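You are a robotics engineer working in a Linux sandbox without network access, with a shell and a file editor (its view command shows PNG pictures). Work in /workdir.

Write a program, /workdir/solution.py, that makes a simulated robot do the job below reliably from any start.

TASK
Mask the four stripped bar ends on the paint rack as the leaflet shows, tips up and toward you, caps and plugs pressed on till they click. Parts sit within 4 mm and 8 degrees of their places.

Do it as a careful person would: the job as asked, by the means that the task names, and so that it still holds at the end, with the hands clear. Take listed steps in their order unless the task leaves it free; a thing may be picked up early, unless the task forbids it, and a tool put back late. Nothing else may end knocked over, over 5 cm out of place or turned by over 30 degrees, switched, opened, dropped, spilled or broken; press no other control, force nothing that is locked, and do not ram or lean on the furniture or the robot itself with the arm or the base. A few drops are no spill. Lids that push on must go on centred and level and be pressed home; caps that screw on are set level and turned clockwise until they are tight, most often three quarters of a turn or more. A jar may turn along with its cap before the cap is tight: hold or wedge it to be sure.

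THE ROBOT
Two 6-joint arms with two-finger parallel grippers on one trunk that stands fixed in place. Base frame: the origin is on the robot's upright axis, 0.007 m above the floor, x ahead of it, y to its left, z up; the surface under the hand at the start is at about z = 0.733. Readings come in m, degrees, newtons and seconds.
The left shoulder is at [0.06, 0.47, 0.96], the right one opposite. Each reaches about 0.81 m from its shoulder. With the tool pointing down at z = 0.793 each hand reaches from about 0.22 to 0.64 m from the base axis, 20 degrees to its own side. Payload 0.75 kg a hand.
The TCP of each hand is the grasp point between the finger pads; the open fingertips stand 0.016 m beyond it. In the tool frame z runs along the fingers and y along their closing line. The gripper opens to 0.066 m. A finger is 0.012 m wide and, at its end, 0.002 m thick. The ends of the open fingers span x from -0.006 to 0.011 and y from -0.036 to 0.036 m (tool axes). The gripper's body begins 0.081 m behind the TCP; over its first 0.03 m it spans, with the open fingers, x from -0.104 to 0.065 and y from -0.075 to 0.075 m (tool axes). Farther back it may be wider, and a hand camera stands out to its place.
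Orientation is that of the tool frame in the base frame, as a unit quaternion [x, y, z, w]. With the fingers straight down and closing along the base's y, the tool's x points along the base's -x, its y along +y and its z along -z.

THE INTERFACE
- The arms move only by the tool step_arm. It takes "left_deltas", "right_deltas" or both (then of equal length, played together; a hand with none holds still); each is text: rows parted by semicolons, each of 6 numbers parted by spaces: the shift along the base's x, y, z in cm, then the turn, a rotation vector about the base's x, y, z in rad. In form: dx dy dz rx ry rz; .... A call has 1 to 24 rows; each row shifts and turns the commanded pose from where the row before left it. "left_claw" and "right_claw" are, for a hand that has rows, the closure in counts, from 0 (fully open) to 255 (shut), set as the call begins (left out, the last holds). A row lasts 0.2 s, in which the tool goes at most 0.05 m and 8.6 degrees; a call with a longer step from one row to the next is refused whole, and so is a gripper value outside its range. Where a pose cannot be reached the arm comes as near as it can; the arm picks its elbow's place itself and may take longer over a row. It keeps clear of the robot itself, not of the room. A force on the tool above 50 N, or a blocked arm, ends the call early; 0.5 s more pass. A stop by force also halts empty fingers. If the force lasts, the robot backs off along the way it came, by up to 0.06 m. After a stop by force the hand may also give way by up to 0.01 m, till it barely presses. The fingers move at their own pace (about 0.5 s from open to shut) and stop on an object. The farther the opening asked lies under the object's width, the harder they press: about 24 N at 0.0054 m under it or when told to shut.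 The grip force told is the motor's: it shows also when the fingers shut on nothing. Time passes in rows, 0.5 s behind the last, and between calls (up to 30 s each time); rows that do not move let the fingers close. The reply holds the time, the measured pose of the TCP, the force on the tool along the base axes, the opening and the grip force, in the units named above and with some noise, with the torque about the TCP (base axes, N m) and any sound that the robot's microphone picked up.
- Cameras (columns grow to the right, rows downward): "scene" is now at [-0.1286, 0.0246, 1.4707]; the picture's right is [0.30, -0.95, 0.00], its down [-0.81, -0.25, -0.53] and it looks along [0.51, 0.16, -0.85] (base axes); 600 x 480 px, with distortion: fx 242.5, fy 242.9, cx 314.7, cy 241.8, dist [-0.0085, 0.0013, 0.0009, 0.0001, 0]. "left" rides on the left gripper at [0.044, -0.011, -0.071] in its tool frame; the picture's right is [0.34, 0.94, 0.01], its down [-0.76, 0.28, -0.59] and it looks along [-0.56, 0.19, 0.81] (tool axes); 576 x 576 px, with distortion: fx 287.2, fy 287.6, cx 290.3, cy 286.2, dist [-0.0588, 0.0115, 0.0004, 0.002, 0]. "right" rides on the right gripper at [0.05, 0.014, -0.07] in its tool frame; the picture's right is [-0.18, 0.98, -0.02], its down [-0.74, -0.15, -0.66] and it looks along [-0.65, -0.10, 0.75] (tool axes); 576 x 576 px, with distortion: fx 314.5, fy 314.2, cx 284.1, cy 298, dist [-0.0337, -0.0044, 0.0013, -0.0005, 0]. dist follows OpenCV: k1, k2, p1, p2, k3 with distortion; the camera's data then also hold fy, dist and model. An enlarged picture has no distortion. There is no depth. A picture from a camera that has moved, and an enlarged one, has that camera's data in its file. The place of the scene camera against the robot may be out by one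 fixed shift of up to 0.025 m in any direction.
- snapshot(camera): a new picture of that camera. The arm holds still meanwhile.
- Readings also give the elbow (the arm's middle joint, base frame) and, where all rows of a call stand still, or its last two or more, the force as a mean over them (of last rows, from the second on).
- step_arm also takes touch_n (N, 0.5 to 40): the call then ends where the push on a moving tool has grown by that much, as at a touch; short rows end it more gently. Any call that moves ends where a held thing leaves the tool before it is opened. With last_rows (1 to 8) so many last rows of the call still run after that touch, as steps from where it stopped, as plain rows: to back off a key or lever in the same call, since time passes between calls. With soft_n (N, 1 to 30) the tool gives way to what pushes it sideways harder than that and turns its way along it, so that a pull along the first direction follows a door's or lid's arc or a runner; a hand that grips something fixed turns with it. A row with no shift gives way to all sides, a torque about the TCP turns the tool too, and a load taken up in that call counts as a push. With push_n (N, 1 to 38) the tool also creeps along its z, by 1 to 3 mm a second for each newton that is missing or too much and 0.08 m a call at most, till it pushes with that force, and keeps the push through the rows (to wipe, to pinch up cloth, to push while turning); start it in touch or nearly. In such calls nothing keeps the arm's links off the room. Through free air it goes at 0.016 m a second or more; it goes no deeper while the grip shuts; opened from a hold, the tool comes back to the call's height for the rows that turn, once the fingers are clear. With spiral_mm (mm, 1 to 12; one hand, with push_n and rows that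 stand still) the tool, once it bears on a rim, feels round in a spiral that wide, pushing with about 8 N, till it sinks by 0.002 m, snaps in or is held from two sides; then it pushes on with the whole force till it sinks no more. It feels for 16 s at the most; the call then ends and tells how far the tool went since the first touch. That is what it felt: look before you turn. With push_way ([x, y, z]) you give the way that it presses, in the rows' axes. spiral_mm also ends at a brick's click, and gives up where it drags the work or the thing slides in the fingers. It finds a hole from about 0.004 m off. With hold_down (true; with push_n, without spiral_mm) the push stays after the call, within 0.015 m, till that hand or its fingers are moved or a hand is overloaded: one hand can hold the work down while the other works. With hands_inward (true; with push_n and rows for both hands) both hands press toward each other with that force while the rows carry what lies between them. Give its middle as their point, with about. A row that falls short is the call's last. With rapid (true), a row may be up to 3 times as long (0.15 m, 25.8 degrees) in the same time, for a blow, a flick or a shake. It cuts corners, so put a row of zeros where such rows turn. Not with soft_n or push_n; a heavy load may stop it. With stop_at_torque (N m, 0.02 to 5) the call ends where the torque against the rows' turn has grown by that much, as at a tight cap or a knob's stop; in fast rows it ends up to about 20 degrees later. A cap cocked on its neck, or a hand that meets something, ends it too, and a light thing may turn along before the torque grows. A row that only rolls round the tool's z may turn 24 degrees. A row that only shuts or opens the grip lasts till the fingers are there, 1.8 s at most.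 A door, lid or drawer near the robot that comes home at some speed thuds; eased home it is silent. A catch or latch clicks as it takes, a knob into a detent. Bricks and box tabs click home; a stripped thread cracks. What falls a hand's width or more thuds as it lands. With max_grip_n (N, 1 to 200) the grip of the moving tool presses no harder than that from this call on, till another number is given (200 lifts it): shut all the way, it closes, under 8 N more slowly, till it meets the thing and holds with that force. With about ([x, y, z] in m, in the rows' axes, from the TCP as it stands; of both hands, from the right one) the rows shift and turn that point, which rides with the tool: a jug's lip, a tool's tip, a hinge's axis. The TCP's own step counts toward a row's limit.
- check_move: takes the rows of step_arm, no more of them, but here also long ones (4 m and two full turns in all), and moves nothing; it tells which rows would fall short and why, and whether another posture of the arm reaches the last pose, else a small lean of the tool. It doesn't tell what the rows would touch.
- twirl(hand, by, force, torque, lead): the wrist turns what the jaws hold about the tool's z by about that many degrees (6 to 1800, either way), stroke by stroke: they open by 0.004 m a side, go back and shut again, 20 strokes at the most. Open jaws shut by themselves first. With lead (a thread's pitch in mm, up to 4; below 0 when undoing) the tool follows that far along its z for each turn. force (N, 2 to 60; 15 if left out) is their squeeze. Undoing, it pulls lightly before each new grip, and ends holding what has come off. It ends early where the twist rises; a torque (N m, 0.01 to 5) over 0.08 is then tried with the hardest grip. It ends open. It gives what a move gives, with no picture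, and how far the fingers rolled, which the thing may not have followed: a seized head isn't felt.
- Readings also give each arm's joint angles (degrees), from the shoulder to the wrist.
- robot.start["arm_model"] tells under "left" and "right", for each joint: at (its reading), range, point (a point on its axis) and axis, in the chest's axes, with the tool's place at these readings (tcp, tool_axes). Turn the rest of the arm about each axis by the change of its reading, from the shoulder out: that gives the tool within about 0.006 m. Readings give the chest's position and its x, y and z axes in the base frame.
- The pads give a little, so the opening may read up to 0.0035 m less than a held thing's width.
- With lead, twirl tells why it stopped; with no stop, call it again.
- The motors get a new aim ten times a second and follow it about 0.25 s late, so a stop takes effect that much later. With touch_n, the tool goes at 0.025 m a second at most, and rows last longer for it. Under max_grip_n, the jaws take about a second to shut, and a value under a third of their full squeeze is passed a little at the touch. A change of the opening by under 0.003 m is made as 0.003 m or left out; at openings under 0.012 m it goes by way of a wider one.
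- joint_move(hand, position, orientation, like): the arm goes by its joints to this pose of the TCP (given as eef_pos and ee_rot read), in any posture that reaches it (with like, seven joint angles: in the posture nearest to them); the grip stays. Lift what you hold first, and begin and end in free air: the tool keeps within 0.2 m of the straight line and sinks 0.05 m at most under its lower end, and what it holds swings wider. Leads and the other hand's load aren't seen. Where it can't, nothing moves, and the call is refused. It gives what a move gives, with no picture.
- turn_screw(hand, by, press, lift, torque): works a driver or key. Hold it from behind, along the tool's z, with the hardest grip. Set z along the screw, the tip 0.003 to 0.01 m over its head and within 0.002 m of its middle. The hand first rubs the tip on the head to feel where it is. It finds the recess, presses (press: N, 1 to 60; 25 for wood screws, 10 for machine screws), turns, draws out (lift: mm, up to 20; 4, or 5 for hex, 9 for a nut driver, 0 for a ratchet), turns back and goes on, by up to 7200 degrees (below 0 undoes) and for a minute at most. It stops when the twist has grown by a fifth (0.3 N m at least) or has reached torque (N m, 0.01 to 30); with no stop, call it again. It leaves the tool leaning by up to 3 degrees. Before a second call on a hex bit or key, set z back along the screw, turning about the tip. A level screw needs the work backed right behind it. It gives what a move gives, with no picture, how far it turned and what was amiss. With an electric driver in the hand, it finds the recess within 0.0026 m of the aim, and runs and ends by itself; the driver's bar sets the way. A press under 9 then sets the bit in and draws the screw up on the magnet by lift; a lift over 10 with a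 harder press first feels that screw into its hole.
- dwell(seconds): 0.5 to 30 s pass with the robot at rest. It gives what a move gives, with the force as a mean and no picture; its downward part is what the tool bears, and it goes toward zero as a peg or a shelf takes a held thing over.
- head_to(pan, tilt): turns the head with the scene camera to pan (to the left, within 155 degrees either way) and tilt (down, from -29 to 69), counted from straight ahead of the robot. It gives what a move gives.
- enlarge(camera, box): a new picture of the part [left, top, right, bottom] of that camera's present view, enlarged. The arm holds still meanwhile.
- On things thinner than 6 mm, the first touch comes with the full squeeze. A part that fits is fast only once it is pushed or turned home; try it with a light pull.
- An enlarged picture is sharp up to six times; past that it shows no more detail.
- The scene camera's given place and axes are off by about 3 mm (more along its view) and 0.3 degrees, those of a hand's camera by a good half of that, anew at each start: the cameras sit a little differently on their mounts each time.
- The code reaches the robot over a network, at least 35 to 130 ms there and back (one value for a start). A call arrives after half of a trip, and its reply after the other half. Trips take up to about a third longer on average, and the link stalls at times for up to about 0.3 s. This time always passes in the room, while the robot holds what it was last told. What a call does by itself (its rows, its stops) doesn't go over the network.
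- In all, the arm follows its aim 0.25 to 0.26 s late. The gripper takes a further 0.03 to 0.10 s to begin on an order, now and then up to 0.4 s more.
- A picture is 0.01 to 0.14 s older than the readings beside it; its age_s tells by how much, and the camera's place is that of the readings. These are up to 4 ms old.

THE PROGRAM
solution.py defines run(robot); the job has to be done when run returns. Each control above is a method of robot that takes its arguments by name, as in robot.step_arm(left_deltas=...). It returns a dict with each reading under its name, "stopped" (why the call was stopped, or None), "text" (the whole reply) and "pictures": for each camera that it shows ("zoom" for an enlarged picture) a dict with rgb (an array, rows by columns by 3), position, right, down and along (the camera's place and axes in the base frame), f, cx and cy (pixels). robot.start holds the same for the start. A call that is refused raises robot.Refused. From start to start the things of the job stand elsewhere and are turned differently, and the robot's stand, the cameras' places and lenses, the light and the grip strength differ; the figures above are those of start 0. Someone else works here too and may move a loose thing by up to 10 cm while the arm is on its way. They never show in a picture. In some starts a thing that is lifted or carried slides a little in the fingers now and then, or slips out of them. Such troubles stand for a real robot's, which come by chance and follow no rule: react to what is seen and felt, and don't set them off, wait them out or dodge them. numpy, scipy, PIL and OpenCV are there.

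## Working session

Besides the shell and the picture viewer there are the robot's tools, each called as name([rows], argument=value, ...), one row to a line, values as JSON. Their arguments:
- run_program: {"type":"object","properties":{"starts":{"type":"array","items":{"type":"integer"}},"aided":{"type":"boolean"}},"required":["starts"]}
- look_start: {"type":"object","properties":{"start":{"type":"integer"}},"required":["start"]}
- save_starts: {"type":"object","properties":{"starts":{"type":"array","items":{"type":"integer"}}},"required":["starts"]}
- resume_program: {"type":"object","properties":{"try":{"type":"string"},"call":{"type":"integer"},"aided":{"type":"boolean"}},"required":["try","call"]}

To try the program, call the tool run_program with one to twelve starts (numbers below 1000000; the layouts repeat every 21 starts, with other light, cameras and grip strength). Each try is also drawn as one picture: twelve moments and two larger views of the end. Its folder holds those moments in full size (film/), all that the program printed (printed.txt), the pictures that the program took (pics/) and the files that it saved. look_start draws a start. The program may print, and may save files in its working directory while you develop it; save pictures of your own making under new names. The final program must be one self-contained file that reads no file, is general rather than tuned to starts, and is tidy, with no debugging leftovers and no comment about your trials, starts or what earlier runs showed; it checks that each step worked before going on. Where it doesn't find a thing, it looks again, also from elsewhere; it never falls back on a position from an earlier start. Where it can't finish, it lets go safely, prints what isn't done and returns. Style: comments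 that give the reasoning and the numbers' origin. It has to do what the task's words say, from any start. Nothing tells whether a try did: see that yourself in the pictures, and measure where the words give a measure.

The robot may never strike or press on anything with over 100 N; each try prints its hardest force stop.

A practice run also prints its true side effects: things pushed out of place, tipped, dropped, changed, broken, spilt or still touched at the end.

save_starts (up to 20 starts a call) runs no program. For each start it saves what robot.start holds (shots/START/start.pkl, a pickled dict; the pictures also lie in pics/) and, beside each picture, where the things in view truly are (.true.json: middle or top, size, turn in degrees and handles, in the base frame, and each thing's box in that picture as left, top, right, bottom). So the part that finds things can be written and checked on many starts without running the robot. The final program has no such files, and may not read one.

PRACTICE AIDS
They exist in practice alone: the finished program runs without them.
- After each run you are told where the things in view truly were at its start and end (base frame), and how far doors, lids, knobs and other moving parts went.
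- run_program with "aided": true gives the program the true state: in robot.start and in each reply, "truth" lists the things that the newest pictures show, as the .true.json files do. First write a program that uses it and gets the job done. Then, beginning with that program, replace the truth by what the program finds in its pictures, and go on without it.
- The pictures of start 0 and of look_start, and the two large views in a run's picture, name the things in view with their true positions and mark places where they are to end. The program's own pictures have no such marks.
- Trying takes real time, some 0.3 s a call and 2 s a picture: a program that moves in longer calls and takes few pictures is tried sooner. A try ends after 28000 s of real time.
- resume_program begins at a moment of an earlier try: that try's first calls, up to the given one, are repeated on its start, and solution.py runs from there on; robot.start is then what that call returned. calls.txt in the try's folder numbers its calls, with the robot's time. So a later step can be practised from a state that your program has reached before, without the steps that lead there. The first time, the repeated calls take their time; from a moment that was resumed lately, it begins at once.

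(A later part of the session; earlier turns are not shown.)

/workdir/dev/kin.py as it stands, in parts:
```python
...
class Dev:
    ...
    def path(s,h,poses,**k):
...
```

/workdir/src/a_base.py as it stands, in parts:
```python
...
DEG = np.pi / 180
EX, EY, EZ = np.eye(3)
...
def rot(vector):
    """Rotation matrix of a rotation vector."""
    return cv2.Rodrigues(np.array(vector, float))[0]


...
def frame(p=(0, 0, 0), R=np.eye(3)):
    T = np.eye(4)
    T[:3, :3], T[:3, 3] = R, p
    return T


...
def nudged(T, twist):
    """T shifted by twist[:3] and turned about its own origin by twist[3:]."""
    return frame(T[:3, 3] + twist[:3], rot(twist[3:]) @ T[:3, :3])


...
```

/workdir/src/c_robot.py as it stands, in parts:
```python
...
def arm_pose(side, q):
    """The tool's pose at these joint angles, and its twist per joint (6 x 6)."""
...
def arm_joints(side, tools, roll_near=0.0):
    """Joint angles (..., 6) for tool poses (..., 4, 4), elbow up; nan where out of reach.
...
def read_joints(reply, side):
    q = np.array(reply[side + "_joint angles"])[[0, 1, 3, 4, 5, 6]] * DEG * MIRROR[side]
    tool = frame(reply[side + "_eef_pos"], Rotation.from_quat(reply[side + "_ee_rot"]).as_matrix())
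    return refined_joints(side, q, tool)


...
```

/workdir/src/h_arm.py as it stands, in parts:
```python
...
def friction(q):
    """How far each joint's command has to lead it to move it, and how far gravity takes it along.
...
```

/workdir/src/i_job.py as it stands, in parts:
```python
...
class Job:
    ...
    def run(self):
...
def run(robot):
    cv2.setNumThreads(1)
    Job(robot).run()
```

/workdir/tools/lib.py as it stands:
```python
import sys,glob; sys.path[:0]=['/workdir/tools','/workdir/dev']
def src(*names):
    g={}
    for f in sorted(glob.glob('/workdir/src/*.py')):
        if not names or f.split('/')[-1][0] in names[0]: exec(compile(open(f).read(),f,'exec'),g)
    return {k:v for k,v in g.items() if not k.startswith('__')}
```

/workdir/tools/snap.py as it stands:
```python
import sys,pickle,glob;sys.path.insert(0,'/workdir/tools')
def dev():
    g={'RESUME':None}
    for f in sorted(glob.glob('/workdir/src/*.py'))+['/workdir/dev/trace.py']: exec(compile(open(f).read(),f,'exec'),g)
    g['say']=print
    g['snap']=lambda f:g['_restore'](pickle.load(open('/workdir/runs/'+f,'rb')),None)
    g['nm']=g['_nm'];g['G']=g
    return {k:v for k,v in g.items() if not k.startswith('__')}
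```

View /tmp/m.png

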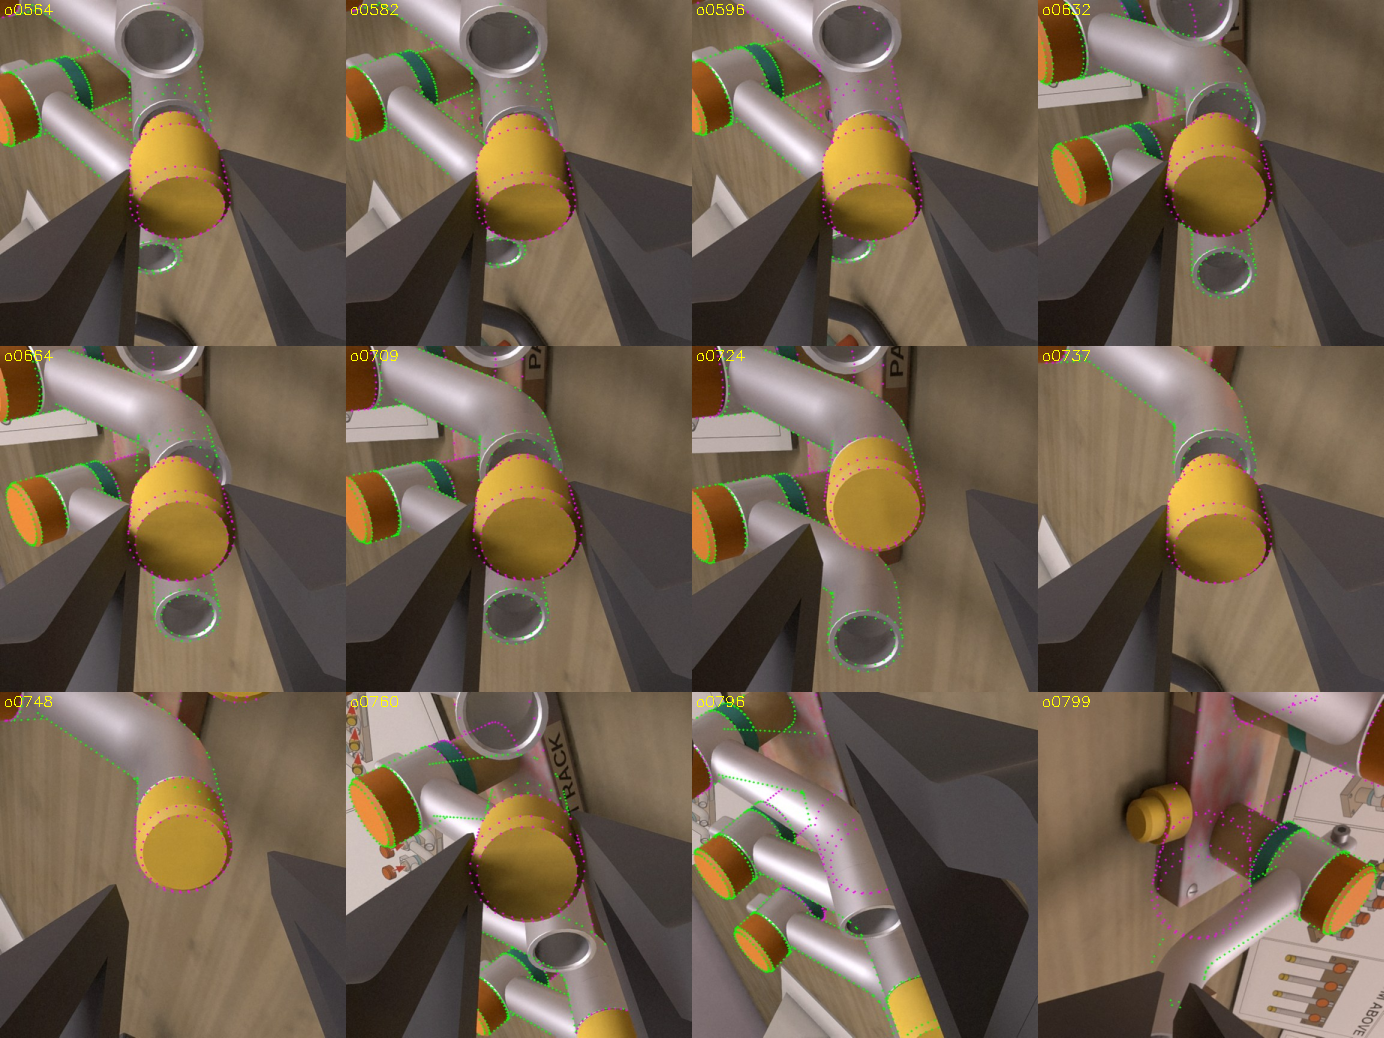

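```bash
cd /workdir && export OMP_NUM_THREADS=1 && cat > tools/jointfit.py <<'E'
import sys;sys.path.insert(0,'/workdir/tools')
from snap import dev;globals().update(dev())
import pickle
def load(run,side,upto=10**9):
    L=pickle.load(open('/workdir/runs/%s/log.pkl'%run,'rb'))[:upto]
    start=pickle.load(open('/workdir/shots/%s/start.pkl'%run.split('start')[1],'rb'))
    q=read_joints(start,side);T=arm_pose(side,q)[0]
    cmd=frame(arm_pose(side,q-friction(q)[1]*0)[0][:3,3],rot(EY*np.pi));out=[];qc=arm_joints(side,cmd,q[3])
    for n,(name,k,r) in enumerate(L):
        if name!='step_arm' or side+'_deltas' not in k: continue
        rows=np.array([[float(x) for x in row.split()] for row in k[side+'_deltas'].split(';')]);tr=[qc]
        for row in rows: cmd=nudged(cmd,np.r_[row[:3]/100,row[3:]]);qc=arm_joints(side,cmd,qc[3]);tr.append(qc)
        q1=read_joints(r,side)
        out.append(dict(n=n+1,q0=q,q1=q1,cmd=np.array(tr),rows=len(rows),F=np.array(r[side+'_ft_force']),M=np.array(r[side+'_ft_torque'])));q=q1
        if r['stopped']: break
    return out
if __name__=='__main__':
    D=load('019_start3','right')
    for d in D:
        if 97<=d['n']<=106 or 127<=d['n']<=147 or 70<=d['n']<=85 or 225<=d['n']<=237:
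            b,s=friction(d['q1'])
            print(d['n'],d['rows'],'dcmd',((d['cmd'][-1]-d['cmd'][0])/DEG).round(2)[[0,1,2,4]],'dq',((d['q1']-d['q0'])/DEG).round(2)[[0,1,2,4]],'lead',((d['cmd'][-1]+s-d['q1'])/DEG).round(2)[[0,1,2,4]],'band',(b/DEG).round(2)[[1,2]],d['F'])
E
python tools/jointfit.py | sed 's/  */ /g'
```

```text
70 6 dcmd [-0.1 0.35 2.11 -2.3 ] dq [ 0.01 0.36 1.18 -1.89] lead [ 0.13 1.5 1.18 -1.4 ] band [1.26 0.43] [4.8 3.2 5.5]
72 3 dcmd [-0.02 0.62 -0.42 -0.38] dq [ 0.02 0.59 0.18 -0.92] lead [ 0.09 1.53 0.58 -0.86] band [1.26 0.43] [-9.2 -6.6 1.1]
73 3 dcmd [ 0.01 -0.32 0.19 0.44] dq [-0.01 0.03 -0.03 0.48] lead [ 0.11 1.17 0.8 -0.9 ] band [1.26 0.43] [1. 0.9 1.6]
74 3 dcmd [-0.02 -0.02 0.05 -0.48] dq [-0.02 -0.02 0.5 -0.68] lead [ 0.11 1.17 0.35 -0.7 ] band [1.26 0.43] [-4.6 -2.4 0.3]
75 3 dcmd [-0.03 -2.56 0.56 -0.28] dq [ 0. -0.48 0.08 0.02] lead [ 0.08 -0.91 0.82 -1. ] band [1.26 0.43] [17. 12.6 -6.5]
76 3 dcmd [ 0.01 2.78 -0.14 -0.08] dq [-0. 0.21 -0.06 0.06] lead [ 0.09 1.67 0.74 -1.14] band [1.26 0.43] [1.4 0.5 4.8]
77 3 dcmd [-0. 0.24 -0.01 -0.09] dq [ 0. 0.21 0.13 -0.25] lead [ 0.08 1.69 0.6 -0.98] band [1.26 0.43] [0. 0.1 4.1]
78 3 dcmd [ 0. 0.23 0.08 -0.39] dq [ 0.03 0.15 -0.01 -0.33] lead [ 0.05 1.77 0.69 -1.04] band [1.26 0.43] [-1. -0.2 5.8]
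79 3 dcmd [ 0.03 0.09 0.04 -0.11] dq [ 0. 0.18 0.02 -0.08] lead [ 0.08 1.69 0.71 -1.06] band [1.26 0.43] [-2.3 -2.2 3.4]
80 3 dcmd [ 0. 0.22 -0.05 -0.13] dq [-0.01 0.11 -0.02 -0.21] lead [ 0.09 1.8 0.69 -0.99] band [1.26 0.43] [5. 4. 5.4]
81 3 dcmd [-0.02 0.08 -0.01 -0.02] dq [ 0.01 0.14 0.04 -0.08] lead [ 0.06 1.74 0.64 -0.93] band [1.26 0.43] [3.7 3. 4.9]
82 3 dcmd [ 0.02 0.64 -0.04 -0.52] dq [-0.02 0.51 0.15 -0.72] lead [ 0.1 1.87 0.44 -0.73] band [1.27 0.43] [4.6 3.8 5. ]
83 3 dcmd [-0.01 0.51 0.12 -0.63] dq [-0.02 0.53 0.17 -0.65] lead [ 0.12 1.86 0.39 -0.71] band [1.27 0.43] [4.5 3.5 4.9]
84 3 dcmd [-0.02 0.41 0.18 -0.62] dq [-0.01 0.42 0.03 -0.46] lead [ 0.1 1.84 0.54 -0.87] band [1.27 0.43] [5. 3.2 4.8]
85 3 dcmd [-0. -0.45 0.81 -0.36] dq [-0. -0.02 0.45 -0.65] lead [ 0.1 1.41 0.91 -0.58] band [1.27 0.43] [13.3 9.7 4.9]
97 12 dcmd [-18.99 15.44 -27.49 14.07] dq [-18.65 13.42 -27.31 13.55] lead [-0.19 1.53 0.24 -1. ] band [1.24 0.43] [-20.3 -12. -0.6]
99 6 dcmd [-0.25 1.04 0.34 -0.99] dq [-0.4 1.07 -0.03 -0.78] lead [-0.04 1.51 0.61 -1.22] band [1.25 0.43] [-8.4 -4.6 2.4]
101 3 dcmd [ 0.04 0.57 -0. -0.37] dq [ 0.01 0.53 0.02 -0.19] lead [-0.01 1.55 0.58 -1.4 ] band [1.25 0.43] [-8.2 -5.1 2.3]
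102 3 dcmd [-0.01 -0.3 -0.02 -0.12] dq [ 0.01 -0. 0.03 -0.1 ] lead [-0.03 1.25 0.53 -1.42] band [1.25 0.43] [-13.6 -7.8 1.5]
103 3 dcmd [ 0.01 0.6 -0.06 -0.25] dq [-0.01 0.2 -0.06 -0.64] lead [-0.01 1.66 0.53 -1.03] band [1.25 0.43] [-3.4 -1.9 3.7]
104 3 dcmd [-0. -0.39 0.04 0.4 ] dq [0. 0. 0. 0.11] lead [-0.02 1.26 0.57 -0.73] band [1.25 0.43] [-2.6 -1.5 1.4]
105 3 dcmd [ 0. 0. 0. -0.] dq [0. 0. 0. 0.] lead [-0.02 1.26 0.57 -0.73] band [1.25 0.43] [2.4 1.8 2.2]
106 3 dcmd [0. 0. 0. 0.] dq [0. 0. 0. 0.] lead [-0.02 1.26 0.57 -0.73] band [1.25 0.43] [2.7 2. 1.2]
127 6 dcmd [ 0.31 -3.73 -0.97 1.89] dq [ 0.08 -1.35 -1.09 2.39] lead [ 0.21 -1.12 0.69 -1.23] band [1.25 0.43] [-3.4 -2.1 -7.6]
129 6 dcmd [ 0.07 3.37 1.32 -1.25] dq [ 0.11 0.6 0.99 -1.18] lead [ 0.17 1.66 1.02 -1.3 ] band [1.25 0.43] [4.6 2.3 4.8]
131 3 dcmd [-0.1 0.66 -0.4 -0.66] dq [-0.03 0.76 -0.01 -0.78] lead [ 0.09 1.56 0.63 -1.18] band [1.25 0.43] [-1.9 0.4 3.3]
132 3 dcmd [-0.02 0.29 -0.06 -0.09] dq [ 0.01 0.24 -0.01 -0.09] lead [ 0.06 1.61 0.57 -1.18] band [1.25 0.43] [-6.9 -4.5 3.4]
133 3 dcmd [-0. 0.26 -0. -0.18] dq [ 0.02 0.01 -0.01 -0.09] lead [ 0.04 1.85 0.58 -1.27] band [1.25 0.43] [-2.4 -1. 6.7]
134 3 dcmd [ 0.02 0.01 -0.05 0.07] dq [ 0.01 0.01 -0.01 -0. ] lead [ 0.05 1.86 0.54 -1.2 ] band [1.25 0.43] [-5.6 -4. 6.3]
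135 3 dcmd [0.01 0.21 0.11 0.22] dq [ 0.12 -0.01 0.03 -0.04] lead [-0.06 2.08 0.62 -0.94] band [1.25 0.43] [-0.9 -0.8 7. ]
136 3 dcmd [0.12 0.19 0.14 0.14] dq [0.01 0.02 0.01 0.03] lead [ 0.05 2.25 0.75 -0.84] band [1.25 0.43] [0.4 0.2 6.9]
137 3 dcmd [ 0.01 -0.94 -0.23 -0.14] dq [ 0.01 0.02 -0.01 -0.01] lead [ 0.05 1.29 0.53 -0.97] band [1.25 0.43] [1.4 0.8 2.2]
138 6 dcmd [-0.3 -3.93 -1.04 2.4 ] dq [-0.08 -1.51 -1.14 2.81] lead [-0.17 -1.14 0.64 -1.38] band [1.25 0.43] [-3.2 -0.7 -7.6]
140 6 dcmd [-0.04 3.05 1.98 -2.52] dq [-0.07 0.58 0.87 -1.83] lead [-0.14 1.33 1.74 -2.07] band [1.25 0.43] [5.2 3.5 5.4]
142 3 dcmd [ 0.11 0.73 -0.45 -0.39] dq [ 0.01 0.42 0.55 -1.19] lead [-0.05 1.64 0.74 -1.28] band [1.25 0.43] [-0.3 -0.1 4.1]
143 3 dcmd [-0.01 0.26 0.37 -0.01] dq [ 0. 0.14 0.48 -0.53] lead [-0.06 1.75 0.63 -0.77] band [1.25 0.43] [5.3 4.1 4.8]
144 3 dcmd [ 0. 0.2 0.44 -0.79] dq [-0.02 0.28 0.21 -0.49] lead [-0.04 1.68 0.87 -1.07] band [1.25 0.43] [0.1 0.4 4.5]
145 3 dcmd [-0.02 0.77 0.18 -0.9 ] dq [ 0.01 0.7 0.32 -1. ] lead [-0.08 1.75 0.73 -0.98] band [1.25 0.43] [3.5 2.3 6. ]
146 3 dcmd [ 0.01 0.73 0.26 -0.99] dq [-0.02 0.66 0.38 -1.08] lead [-0.05 1.82 0.6 -0.88] band [1.25 0.43] [3.8 1.9 4.5]
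147 3 dcmd [-0.03 0.18 0.39 -0.72] dq [ 0.01 0.12 0.25 -0.44] lead [-0.09 1.87 0.74 -1.16] band [1.25 0.43] [-0.5 0.1 6.7]
225 6 dcmd [-0.15 3.34 1.28 -1.2 ] dq [-0. 0.41 1.22 -1.5 ] lead [ 0.04 1.92 0.64 -0.82] band [1.23 0.43] [4.2 2.7 5.9]
227 3 dcmd [ 0.02 0.7 -0.42 -0.56] dq [-0.01 0.9 0.03 -0.19] lead [ 0.06 1.72 0.19 -1.19] band [1.23 0.43] [-11.9 -5.2 2.1]
228 3 dcmd [-0.01 -2.67 0.1 -0.47] dq [-0. -0.05 0.03 -0.32] lead [ 0.05 -0.9 0.26 -1.34] band [1.23 0.43] [-0.7 0.3 -6.6]
229 3 dcmd [-0.01 -0.16 0.04 -0.17] dq [ 0.01 -0.27 -0.13 -0.41] lead [ 0.03 -0.79 0.44 -1.1 ] band [1.23 0.43] [ 5.5 2.4 -4.9]
230 3 dcmd [ 0.01 2.59 -0.12 0.59] dq [-0. -0. -0.02 0.09] lead [ 0.04 1.79 0.34 -0.61] band [1.23 0.43] [-3.6 -1.4 3.8]
231 3 dcmd [-0. 0.17 0.02 0.32] dq [0.02 0.32 0.02 0.52] lead [ 0.02 1.65 0.33 -0.81] band [1.23 0.43] [-8.9 -4. 1.7]
232 3 dcmd [ 0.01 -2.57 0.1 -0.46] dq [-0.03 -0.11 -0.02 -0.01] lead [ 0.06 -0.81 0.45 -1.26] band [1.23 0.43] [ 7.9 2.9 -4. ]
233 3 dcmd [-0.04 0.31 -0.02 -0.14] dq [ 0. 0.02 -0.02 -0.12] lead [ 0.02 -0.53 0.46 -1.28] band [1.23 0.43] [ 0.7 0.4 -4.6]
234 3 dcmd [ 0.01 2.49 -0.14 -0.11] dq [-0.01 0.4 0.01 -0.29] lead [ 0.03 1.57 0.31 -1.1 ] band [1.23 0.43] [-11.8 -6.4 3.1]
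235 3 dcmd [-0.01 -0.13 0.68 -0.54] dq [ 0.01 -0.04 0.06 -0.35] lead [ 0.02 1.47 0.94 -1.29] band [1.23 0.43] [5. 2.3 5.4]
236 3 dcmd [ 0.01 0.4 -0.64 0.63] dq [-0.01 0.02 -0.03 0.09] lead [ 0.04 1.85 0.33 -0.74] band [1.23 0.43] [-9.7 -5.6 2.3]
237 3 dcmd [-0.01 0.22 0.06 0.21] dq [-0.03 0.11 -0.01 0.1 ] lead [ 0.06 1.96 0.41 -0.64] band [1.23 0.43] [-9.5 -3.6 2.9]
```

```bash
cd /workdir && R=runs/019_start12; python - <<'E'
import cv2,numpy as np,glob
R='runs/019_start12/'
a=cv2.imread(R+'o0737.jpg')[80:300,230:450];b=cv2.imread(R+'o0564.jpg')[0:220,160:380];c=cv2.imread(R+'o0724.jpg')[356:576,180:400]
cv2.imwrite('/tmp/m.png',np.hstack([cv2.resize(x,None,fx=2.2,fy=2.2,interpolation=cv2.INTER_CUBIC) for x in (a,b,c)]))
E
grep -n 'plug' runs/01[345]_start3/say.txt | grep -v ' see ' | cut -c1-200 | head; cat tools/shapefit.py | head -90
```

```text
runs/013_start3/say.txt:35: 406  572.4  pick right plug0 carry(right 1.2 pitch -8 from [ 0.328 -0.154  0.754] to [ 0.483 -0.193  0.827])
runs/013_start3/say.txt:45: 413  586.0  mount right plug0 carry(right 1.2 pitch -8 from [ 0.328 -0.154  0.754] to [ 0.483 -0.193  0.827]) 0
runs/013_start3/say.txt:68: 436  614.0  pick right plug1 carry(right 1.2 pitch -8 from [ 0.334 -0.112  0.753] to [ 0.492 -0.134  0.826])
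runs/013_start3/say.txt:78: 445  628.7  mount right plug1 carry(right 1.2 pitch -8 from [ 0.334 -0.112  0.753] to [ 0.492 -0.134  0.826]) 1
from lib import *
from rect import *
globals().update(src('abd'))
import builtins
def spindle(r=13.7,h=29,ru=10.8,H=70.7,c=2,cr=2): return Shape().circles((r,0),(r,h),(ru,h),(ru,H-c),(ru-cr,H)).tube(0,h,r).tube(h,H-c,ru).tube(H-c-1,H,ru-cr,outline=False)
def collar(r=16.25,h=8.7,ri=11.2,c=1.): return Shape().circles((r,0),(r,h),(ri+c,h),(ri,h-c),(ri,c),(ri+c,0)).tube(0,h,r,ri+c).tube(c,h-c,r,ri,outline=False)
def cap(r=16.25,h=15.7,c=2,cr=2): return Shape().circles((r,0),(r,h-c),(r-cr,h)).tube(0,h-c,r).tube(0,h,r-cr,outline=False)
def plug(r=10.95,H=26.5,h=11,rs=8.2,c=1.5,cs=1.5,hs=2.): return Shape().circles((rs-cs,0),(rs,hs),(r,h),(rs,h),(r,H-c),(r-c,H)).tube(hs,h,rs).tube(h,H-c,r).tube(0,H,rs-cs,outline=False).tube(h,H,r-c,outline=False)
def bar(R=16.25,ri=11.3,h=22.5,rt=10.9,zt=11.2,L=70,Rb=45,a=39,L2=20,rb=8.7):
    s=Shape().circles((R,0),(R,h),(ri,h),(ri,0)).tube(0,h,R,ri).tube(16,L,rt,origin=zt*EZ,axis=EX)
    pt=lambda t:np.array([L+Rb*np.sin(t),0,zt+Rb*(1-np.cos(t))]);ts=np.linspace(0,a*DEG,6)
    for t0,t1 in zip(ts,ts[1:]): d=pt(t1)-pt(t0);s.tube(0,np.linalg.norm(d),rt,origin=pt(t0),axis=unit(d))
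    ax=np.array([np.cos(a*DEG),0,np.sin(a*DEG)]);s.tip=pt(ts[-1])+L2*ax
    return s.tube(0,L2,rt,origin=pt(ts[-1]),axis=ax).circles((rt,L2),(rb,L2),origin=pt(ts[-1]),axis=ax)
def rack(hx=31,hy=125,h=16,pitch=60,rp=3.9,hp=21,c=1.2,x0=0.):
    s=Shape(4).block(hx,hy,h);s.spacing=2.5
    for i in range(4): o=np.array([x0,(i-1.5)*pitch,h]);s.tube(0,hp-c,rp,origin=o).circles((rp,hp-c),(rp-c,hp),origin=o)
    return s
def undist(p):
    if 'dist' in p and np.any(p['dist']):
        K=np.array([[p['f'],0,p['cx']],[0,p['fy'],p['cy']],[0,0,1]]);K2=K.copy();K2[1,1]=p['f'];p=dict(p,rgb=cv2.undistort(p['rgb'],K,np.array(p['dist'],float),None,K2));del p['dist'],p['fy']
    return p
def mk(p):
    p=undist(p);v=Picture(p['cam'],p);v.T=frame(p['position'],Ro.from_matrix(np.c_[p['right'],p['down'],p['along']]).as_matrix());v.p=p;return v
def draw(v,shape,pose,size=400,txt='',owner=None):
    _,px,n=v.outline(shape,pose,owner);c=(px.min(0)+px.max(0))/2;w=(px.max(0)-px.min(0)).max()*1.25;k=size/w
    im=cv2.warpAffine(v.rgb,np.c_[np.eye(2)*k,size/2-c*k],(size,size),flags=cv2.INTER_CUBIC);im=(255*(im/255.)**.75).astype(np.uint8)
    for u in (px-c)*k+size/2: cv2.circle(im,tuple(int(a) for a in u*16),12,(0,255,0),-1,cv2.LINE_AA,4)
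    cv2.putText(im,txt,(2,12),0,.45,(255,255,255));return im
def sheet(ims,cols,f='tmp/m.png'):
    ims=ims+[ims[0]*0]*(-len(ims)%cols);cv2.imwrite(f,np.vstack([np.hstack(ims[i:i+cols]) for i in range(0,len(ims),cols)])[:,:,::-1])
def locate(v,shape,pose,mm=6,free=spread(3,2)):
    pts,px,n=v.outline(shape,pose)
    if len(px)<30: return None
    z=apply(pose,pts)[:,2].mean();ppm=v.f*MM/z;sc,st=v.shift_scores(px,n,mm*ppm,ppm);pk=peaks(sc,-1,2)[0]
    d=(np.array(pk[1:])-len(sc)//2)*st;s=v.fit(shape,shifted(pose,np.r_[d*z/v.f,0]),free)
    if s: s.score=pk[0]
    return s
def fitshape(fn,groups,fix=(),cam=spread(.4,.1),obj=spread(5,2),init={},qmin=.3,pri={}):
    import inspect
    par={k:float(v.default) for k,v in inspect.signature(fn).parameters.items()};par.update(init);names=[k for k in par if k not in fix];p0=dict(par)
    obs=[]
    for g,(T,vs) in enumerate(groups):
        for v in vs:
            s=locate(v,fn(**par),inverse(v.T)@T)
            if s and s.quality>qmin: obs.append([g,v,s.pose])
    n=len(names);G=len(groups);Ts=[T for T,_ in groups]
    for it,slack in enumerate((3,3,2,2,1.5,1,1,1)):
        sh=fn(**par);dsh=[]
        for k in names:
            for e in(1e-4,-1e-4):
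                s2=fn(**dict(par,**{k:par[k]+e}))
                if len(s2.edges)==len(sh.edges): dsh.append((s2,e));break
        N=n+6*G+6*len(obs);H=np.zeros((N,N));b=np.zeros(N)
        for i,k in enumerate(names): w=pri.get(k,3)**-2;H[i,i]+=w;b[i]+=w*(p0[k]-par[k])
        for g in range(G): I=n+6*g+np.arange(6);W=np.linalg.inv(obj);H[np.ix_(I,I)]+=W;b[I]+=W@twist_between(Ts[g],groups[g][0])
        for j,(g,v,pose) in enumerate(obs):
            eye=inverse(pose)[:3,3];allp=sh.edge_points(eye);m=~sh.hides(eye,allp)&v.shows(apply(pose,allp));pts,px,nr=v.outline(sh,pose);pl=apply(pose,pts);ppm=v.f*MM/pl[:,2].mean();sg=np.hypot(.4,.1*ppm)
            off,cl=v.nearest_edges(px,nr,3.5*sg*slack,max(1,ppm));pull=np.c_[nr*v.f,-(nr*(px-v.centre)).sum(1)]/pl[:,2:]
            A=np.c_[np.array([(((s2.edge_points(eye)-allp)[m]/e)@pose[:3,:3].T*pull).sum(1) for s2,e in dsh]).T,pull,np.cross(pl-pose[:3,3],pull)]/sg;off/=sg
            w=cl/(1+(off/(2*slack))**2)**2;J=n+6*G+6*j+np.arange(6);I=np.r_[np.arange(n),J];H[np.ix_(I,I)]+=A.T@(A*w[:,None]);b[I]+=A.T@(w*off)
            e=twist_between(pose,inverse(v.T)@Ts[g]);Lv=lever(pose[:3,3]);W=np.linalg.inv(Lv@cam@Lv.T);A=np.c_[-both(v.T.T),np.eye(6)];I=np.r_[n+6*g+np.arange(6),J];H[np.ix_(I,I)]+=A.T@W@A;b[I]+=A.T@W@e
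        x=np.linalg.solve(H,b)
        for i,k in enumerate(names): par[k]+=x[i]
        for g in range(G): Ts[g]=nudged(Ts[g],x[n+6*g:][:6])
        for j,o in enumerate(obs): o[2]=nudged(o[2],x[n+6*G+6*j:][:6])
    sd=np.sqrt(np.diag(np.linalg.inv(H))[:n]);print(fn.__name__,len(obs),' '.join('%s=%.2f(%.2f)'%(k,par[k],s) for k,s in zip(names,sd)))
    for T in Ts: print('  ',(T[:3,3]*1e3).round(1),(T[:3,2]/DEG)[:2].round(1),(heading(T[:3,0])/DEG).round(1))
    sh=fn(**par);obs.sort(key=lambda o:o[2][2,3]/o[1].f);return sh,[draw(v,sh,pose,330,v.p['file'][-13:-4]) for g,v,pose in obs[:5]]
if __name__=='__main__':
    V={p['file'][-12:-9]:mk(truecam(p)) for p in pics('data/geo4')};C=[mk(truecam(p)) for p in pics('data/cal4') if p['cam']!='scene'][::2]
    for v in list(V.values())+C:
        dark=cv2.dilate(cv2.morphologyEx((v.smooth.max(2)<58).astype(np.uint8),cv2.MORPH_OPEN,np.ones((15,15))),np.ones((11,11)))
        v.covers=[(1,lambda P,v=v,dark=dark:sample(dark,v.project(P))>0)]
    zt=.7412;on=lambda x,y,z=0,a=0:frame([x,y,zt+z],rot(EZ*a*DEG));g=lambda *n:[V[k] for k in n]
    def held(n,x,z,a=0): return frame(*tp(V[n].p,'right'))@frame([x*MM,0,z*MM],rot(EX*np.pi)),g(n)
    ims=[]
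    ims+=fitshape(spindle,[(on(.427,-.416),g('089','096')+C),(on(.426,-.184),C),(on(.466,.162),C),held('107',-2.5,59.5),held('104',-2.5,59.5)],('r',),init=dict(r=13.7*.992))[1]
    ims+=fitshape(collar,[(on(.438,-.229),g('008','015')+C),(on(.407,-.143),C)])[1]
    ims+=fitshape(cap,[(on(.314,-.299),g('045','051')+C),(on(.472,-.118),C)])[1]
    ims+=fitshape(plug,[held(k,2.3,35) for k in('144','146','149','141')]+[(on(.338,.002,.005),g('130'))],('r',),init=dict(r=10.95*.992))[1]
    bb=lambda x,y,a:on(x,y,0,a)@frame([-.05,0,0])
    sh,i=fitshape(bar,[(bb(.492,-.294,180),g('164','169')+C),(bb(.563,.028,155),C),(bb(.576,.122,152),C),(bb(.472,-.375,166),C)]+[held(k,-43.5,17) for k in('176','180','184')],qmin=.25,pri=dict(Rb=10,L=6,L2=6));ims+=i;print(sh.tip)
    sheet(ims,5)
```

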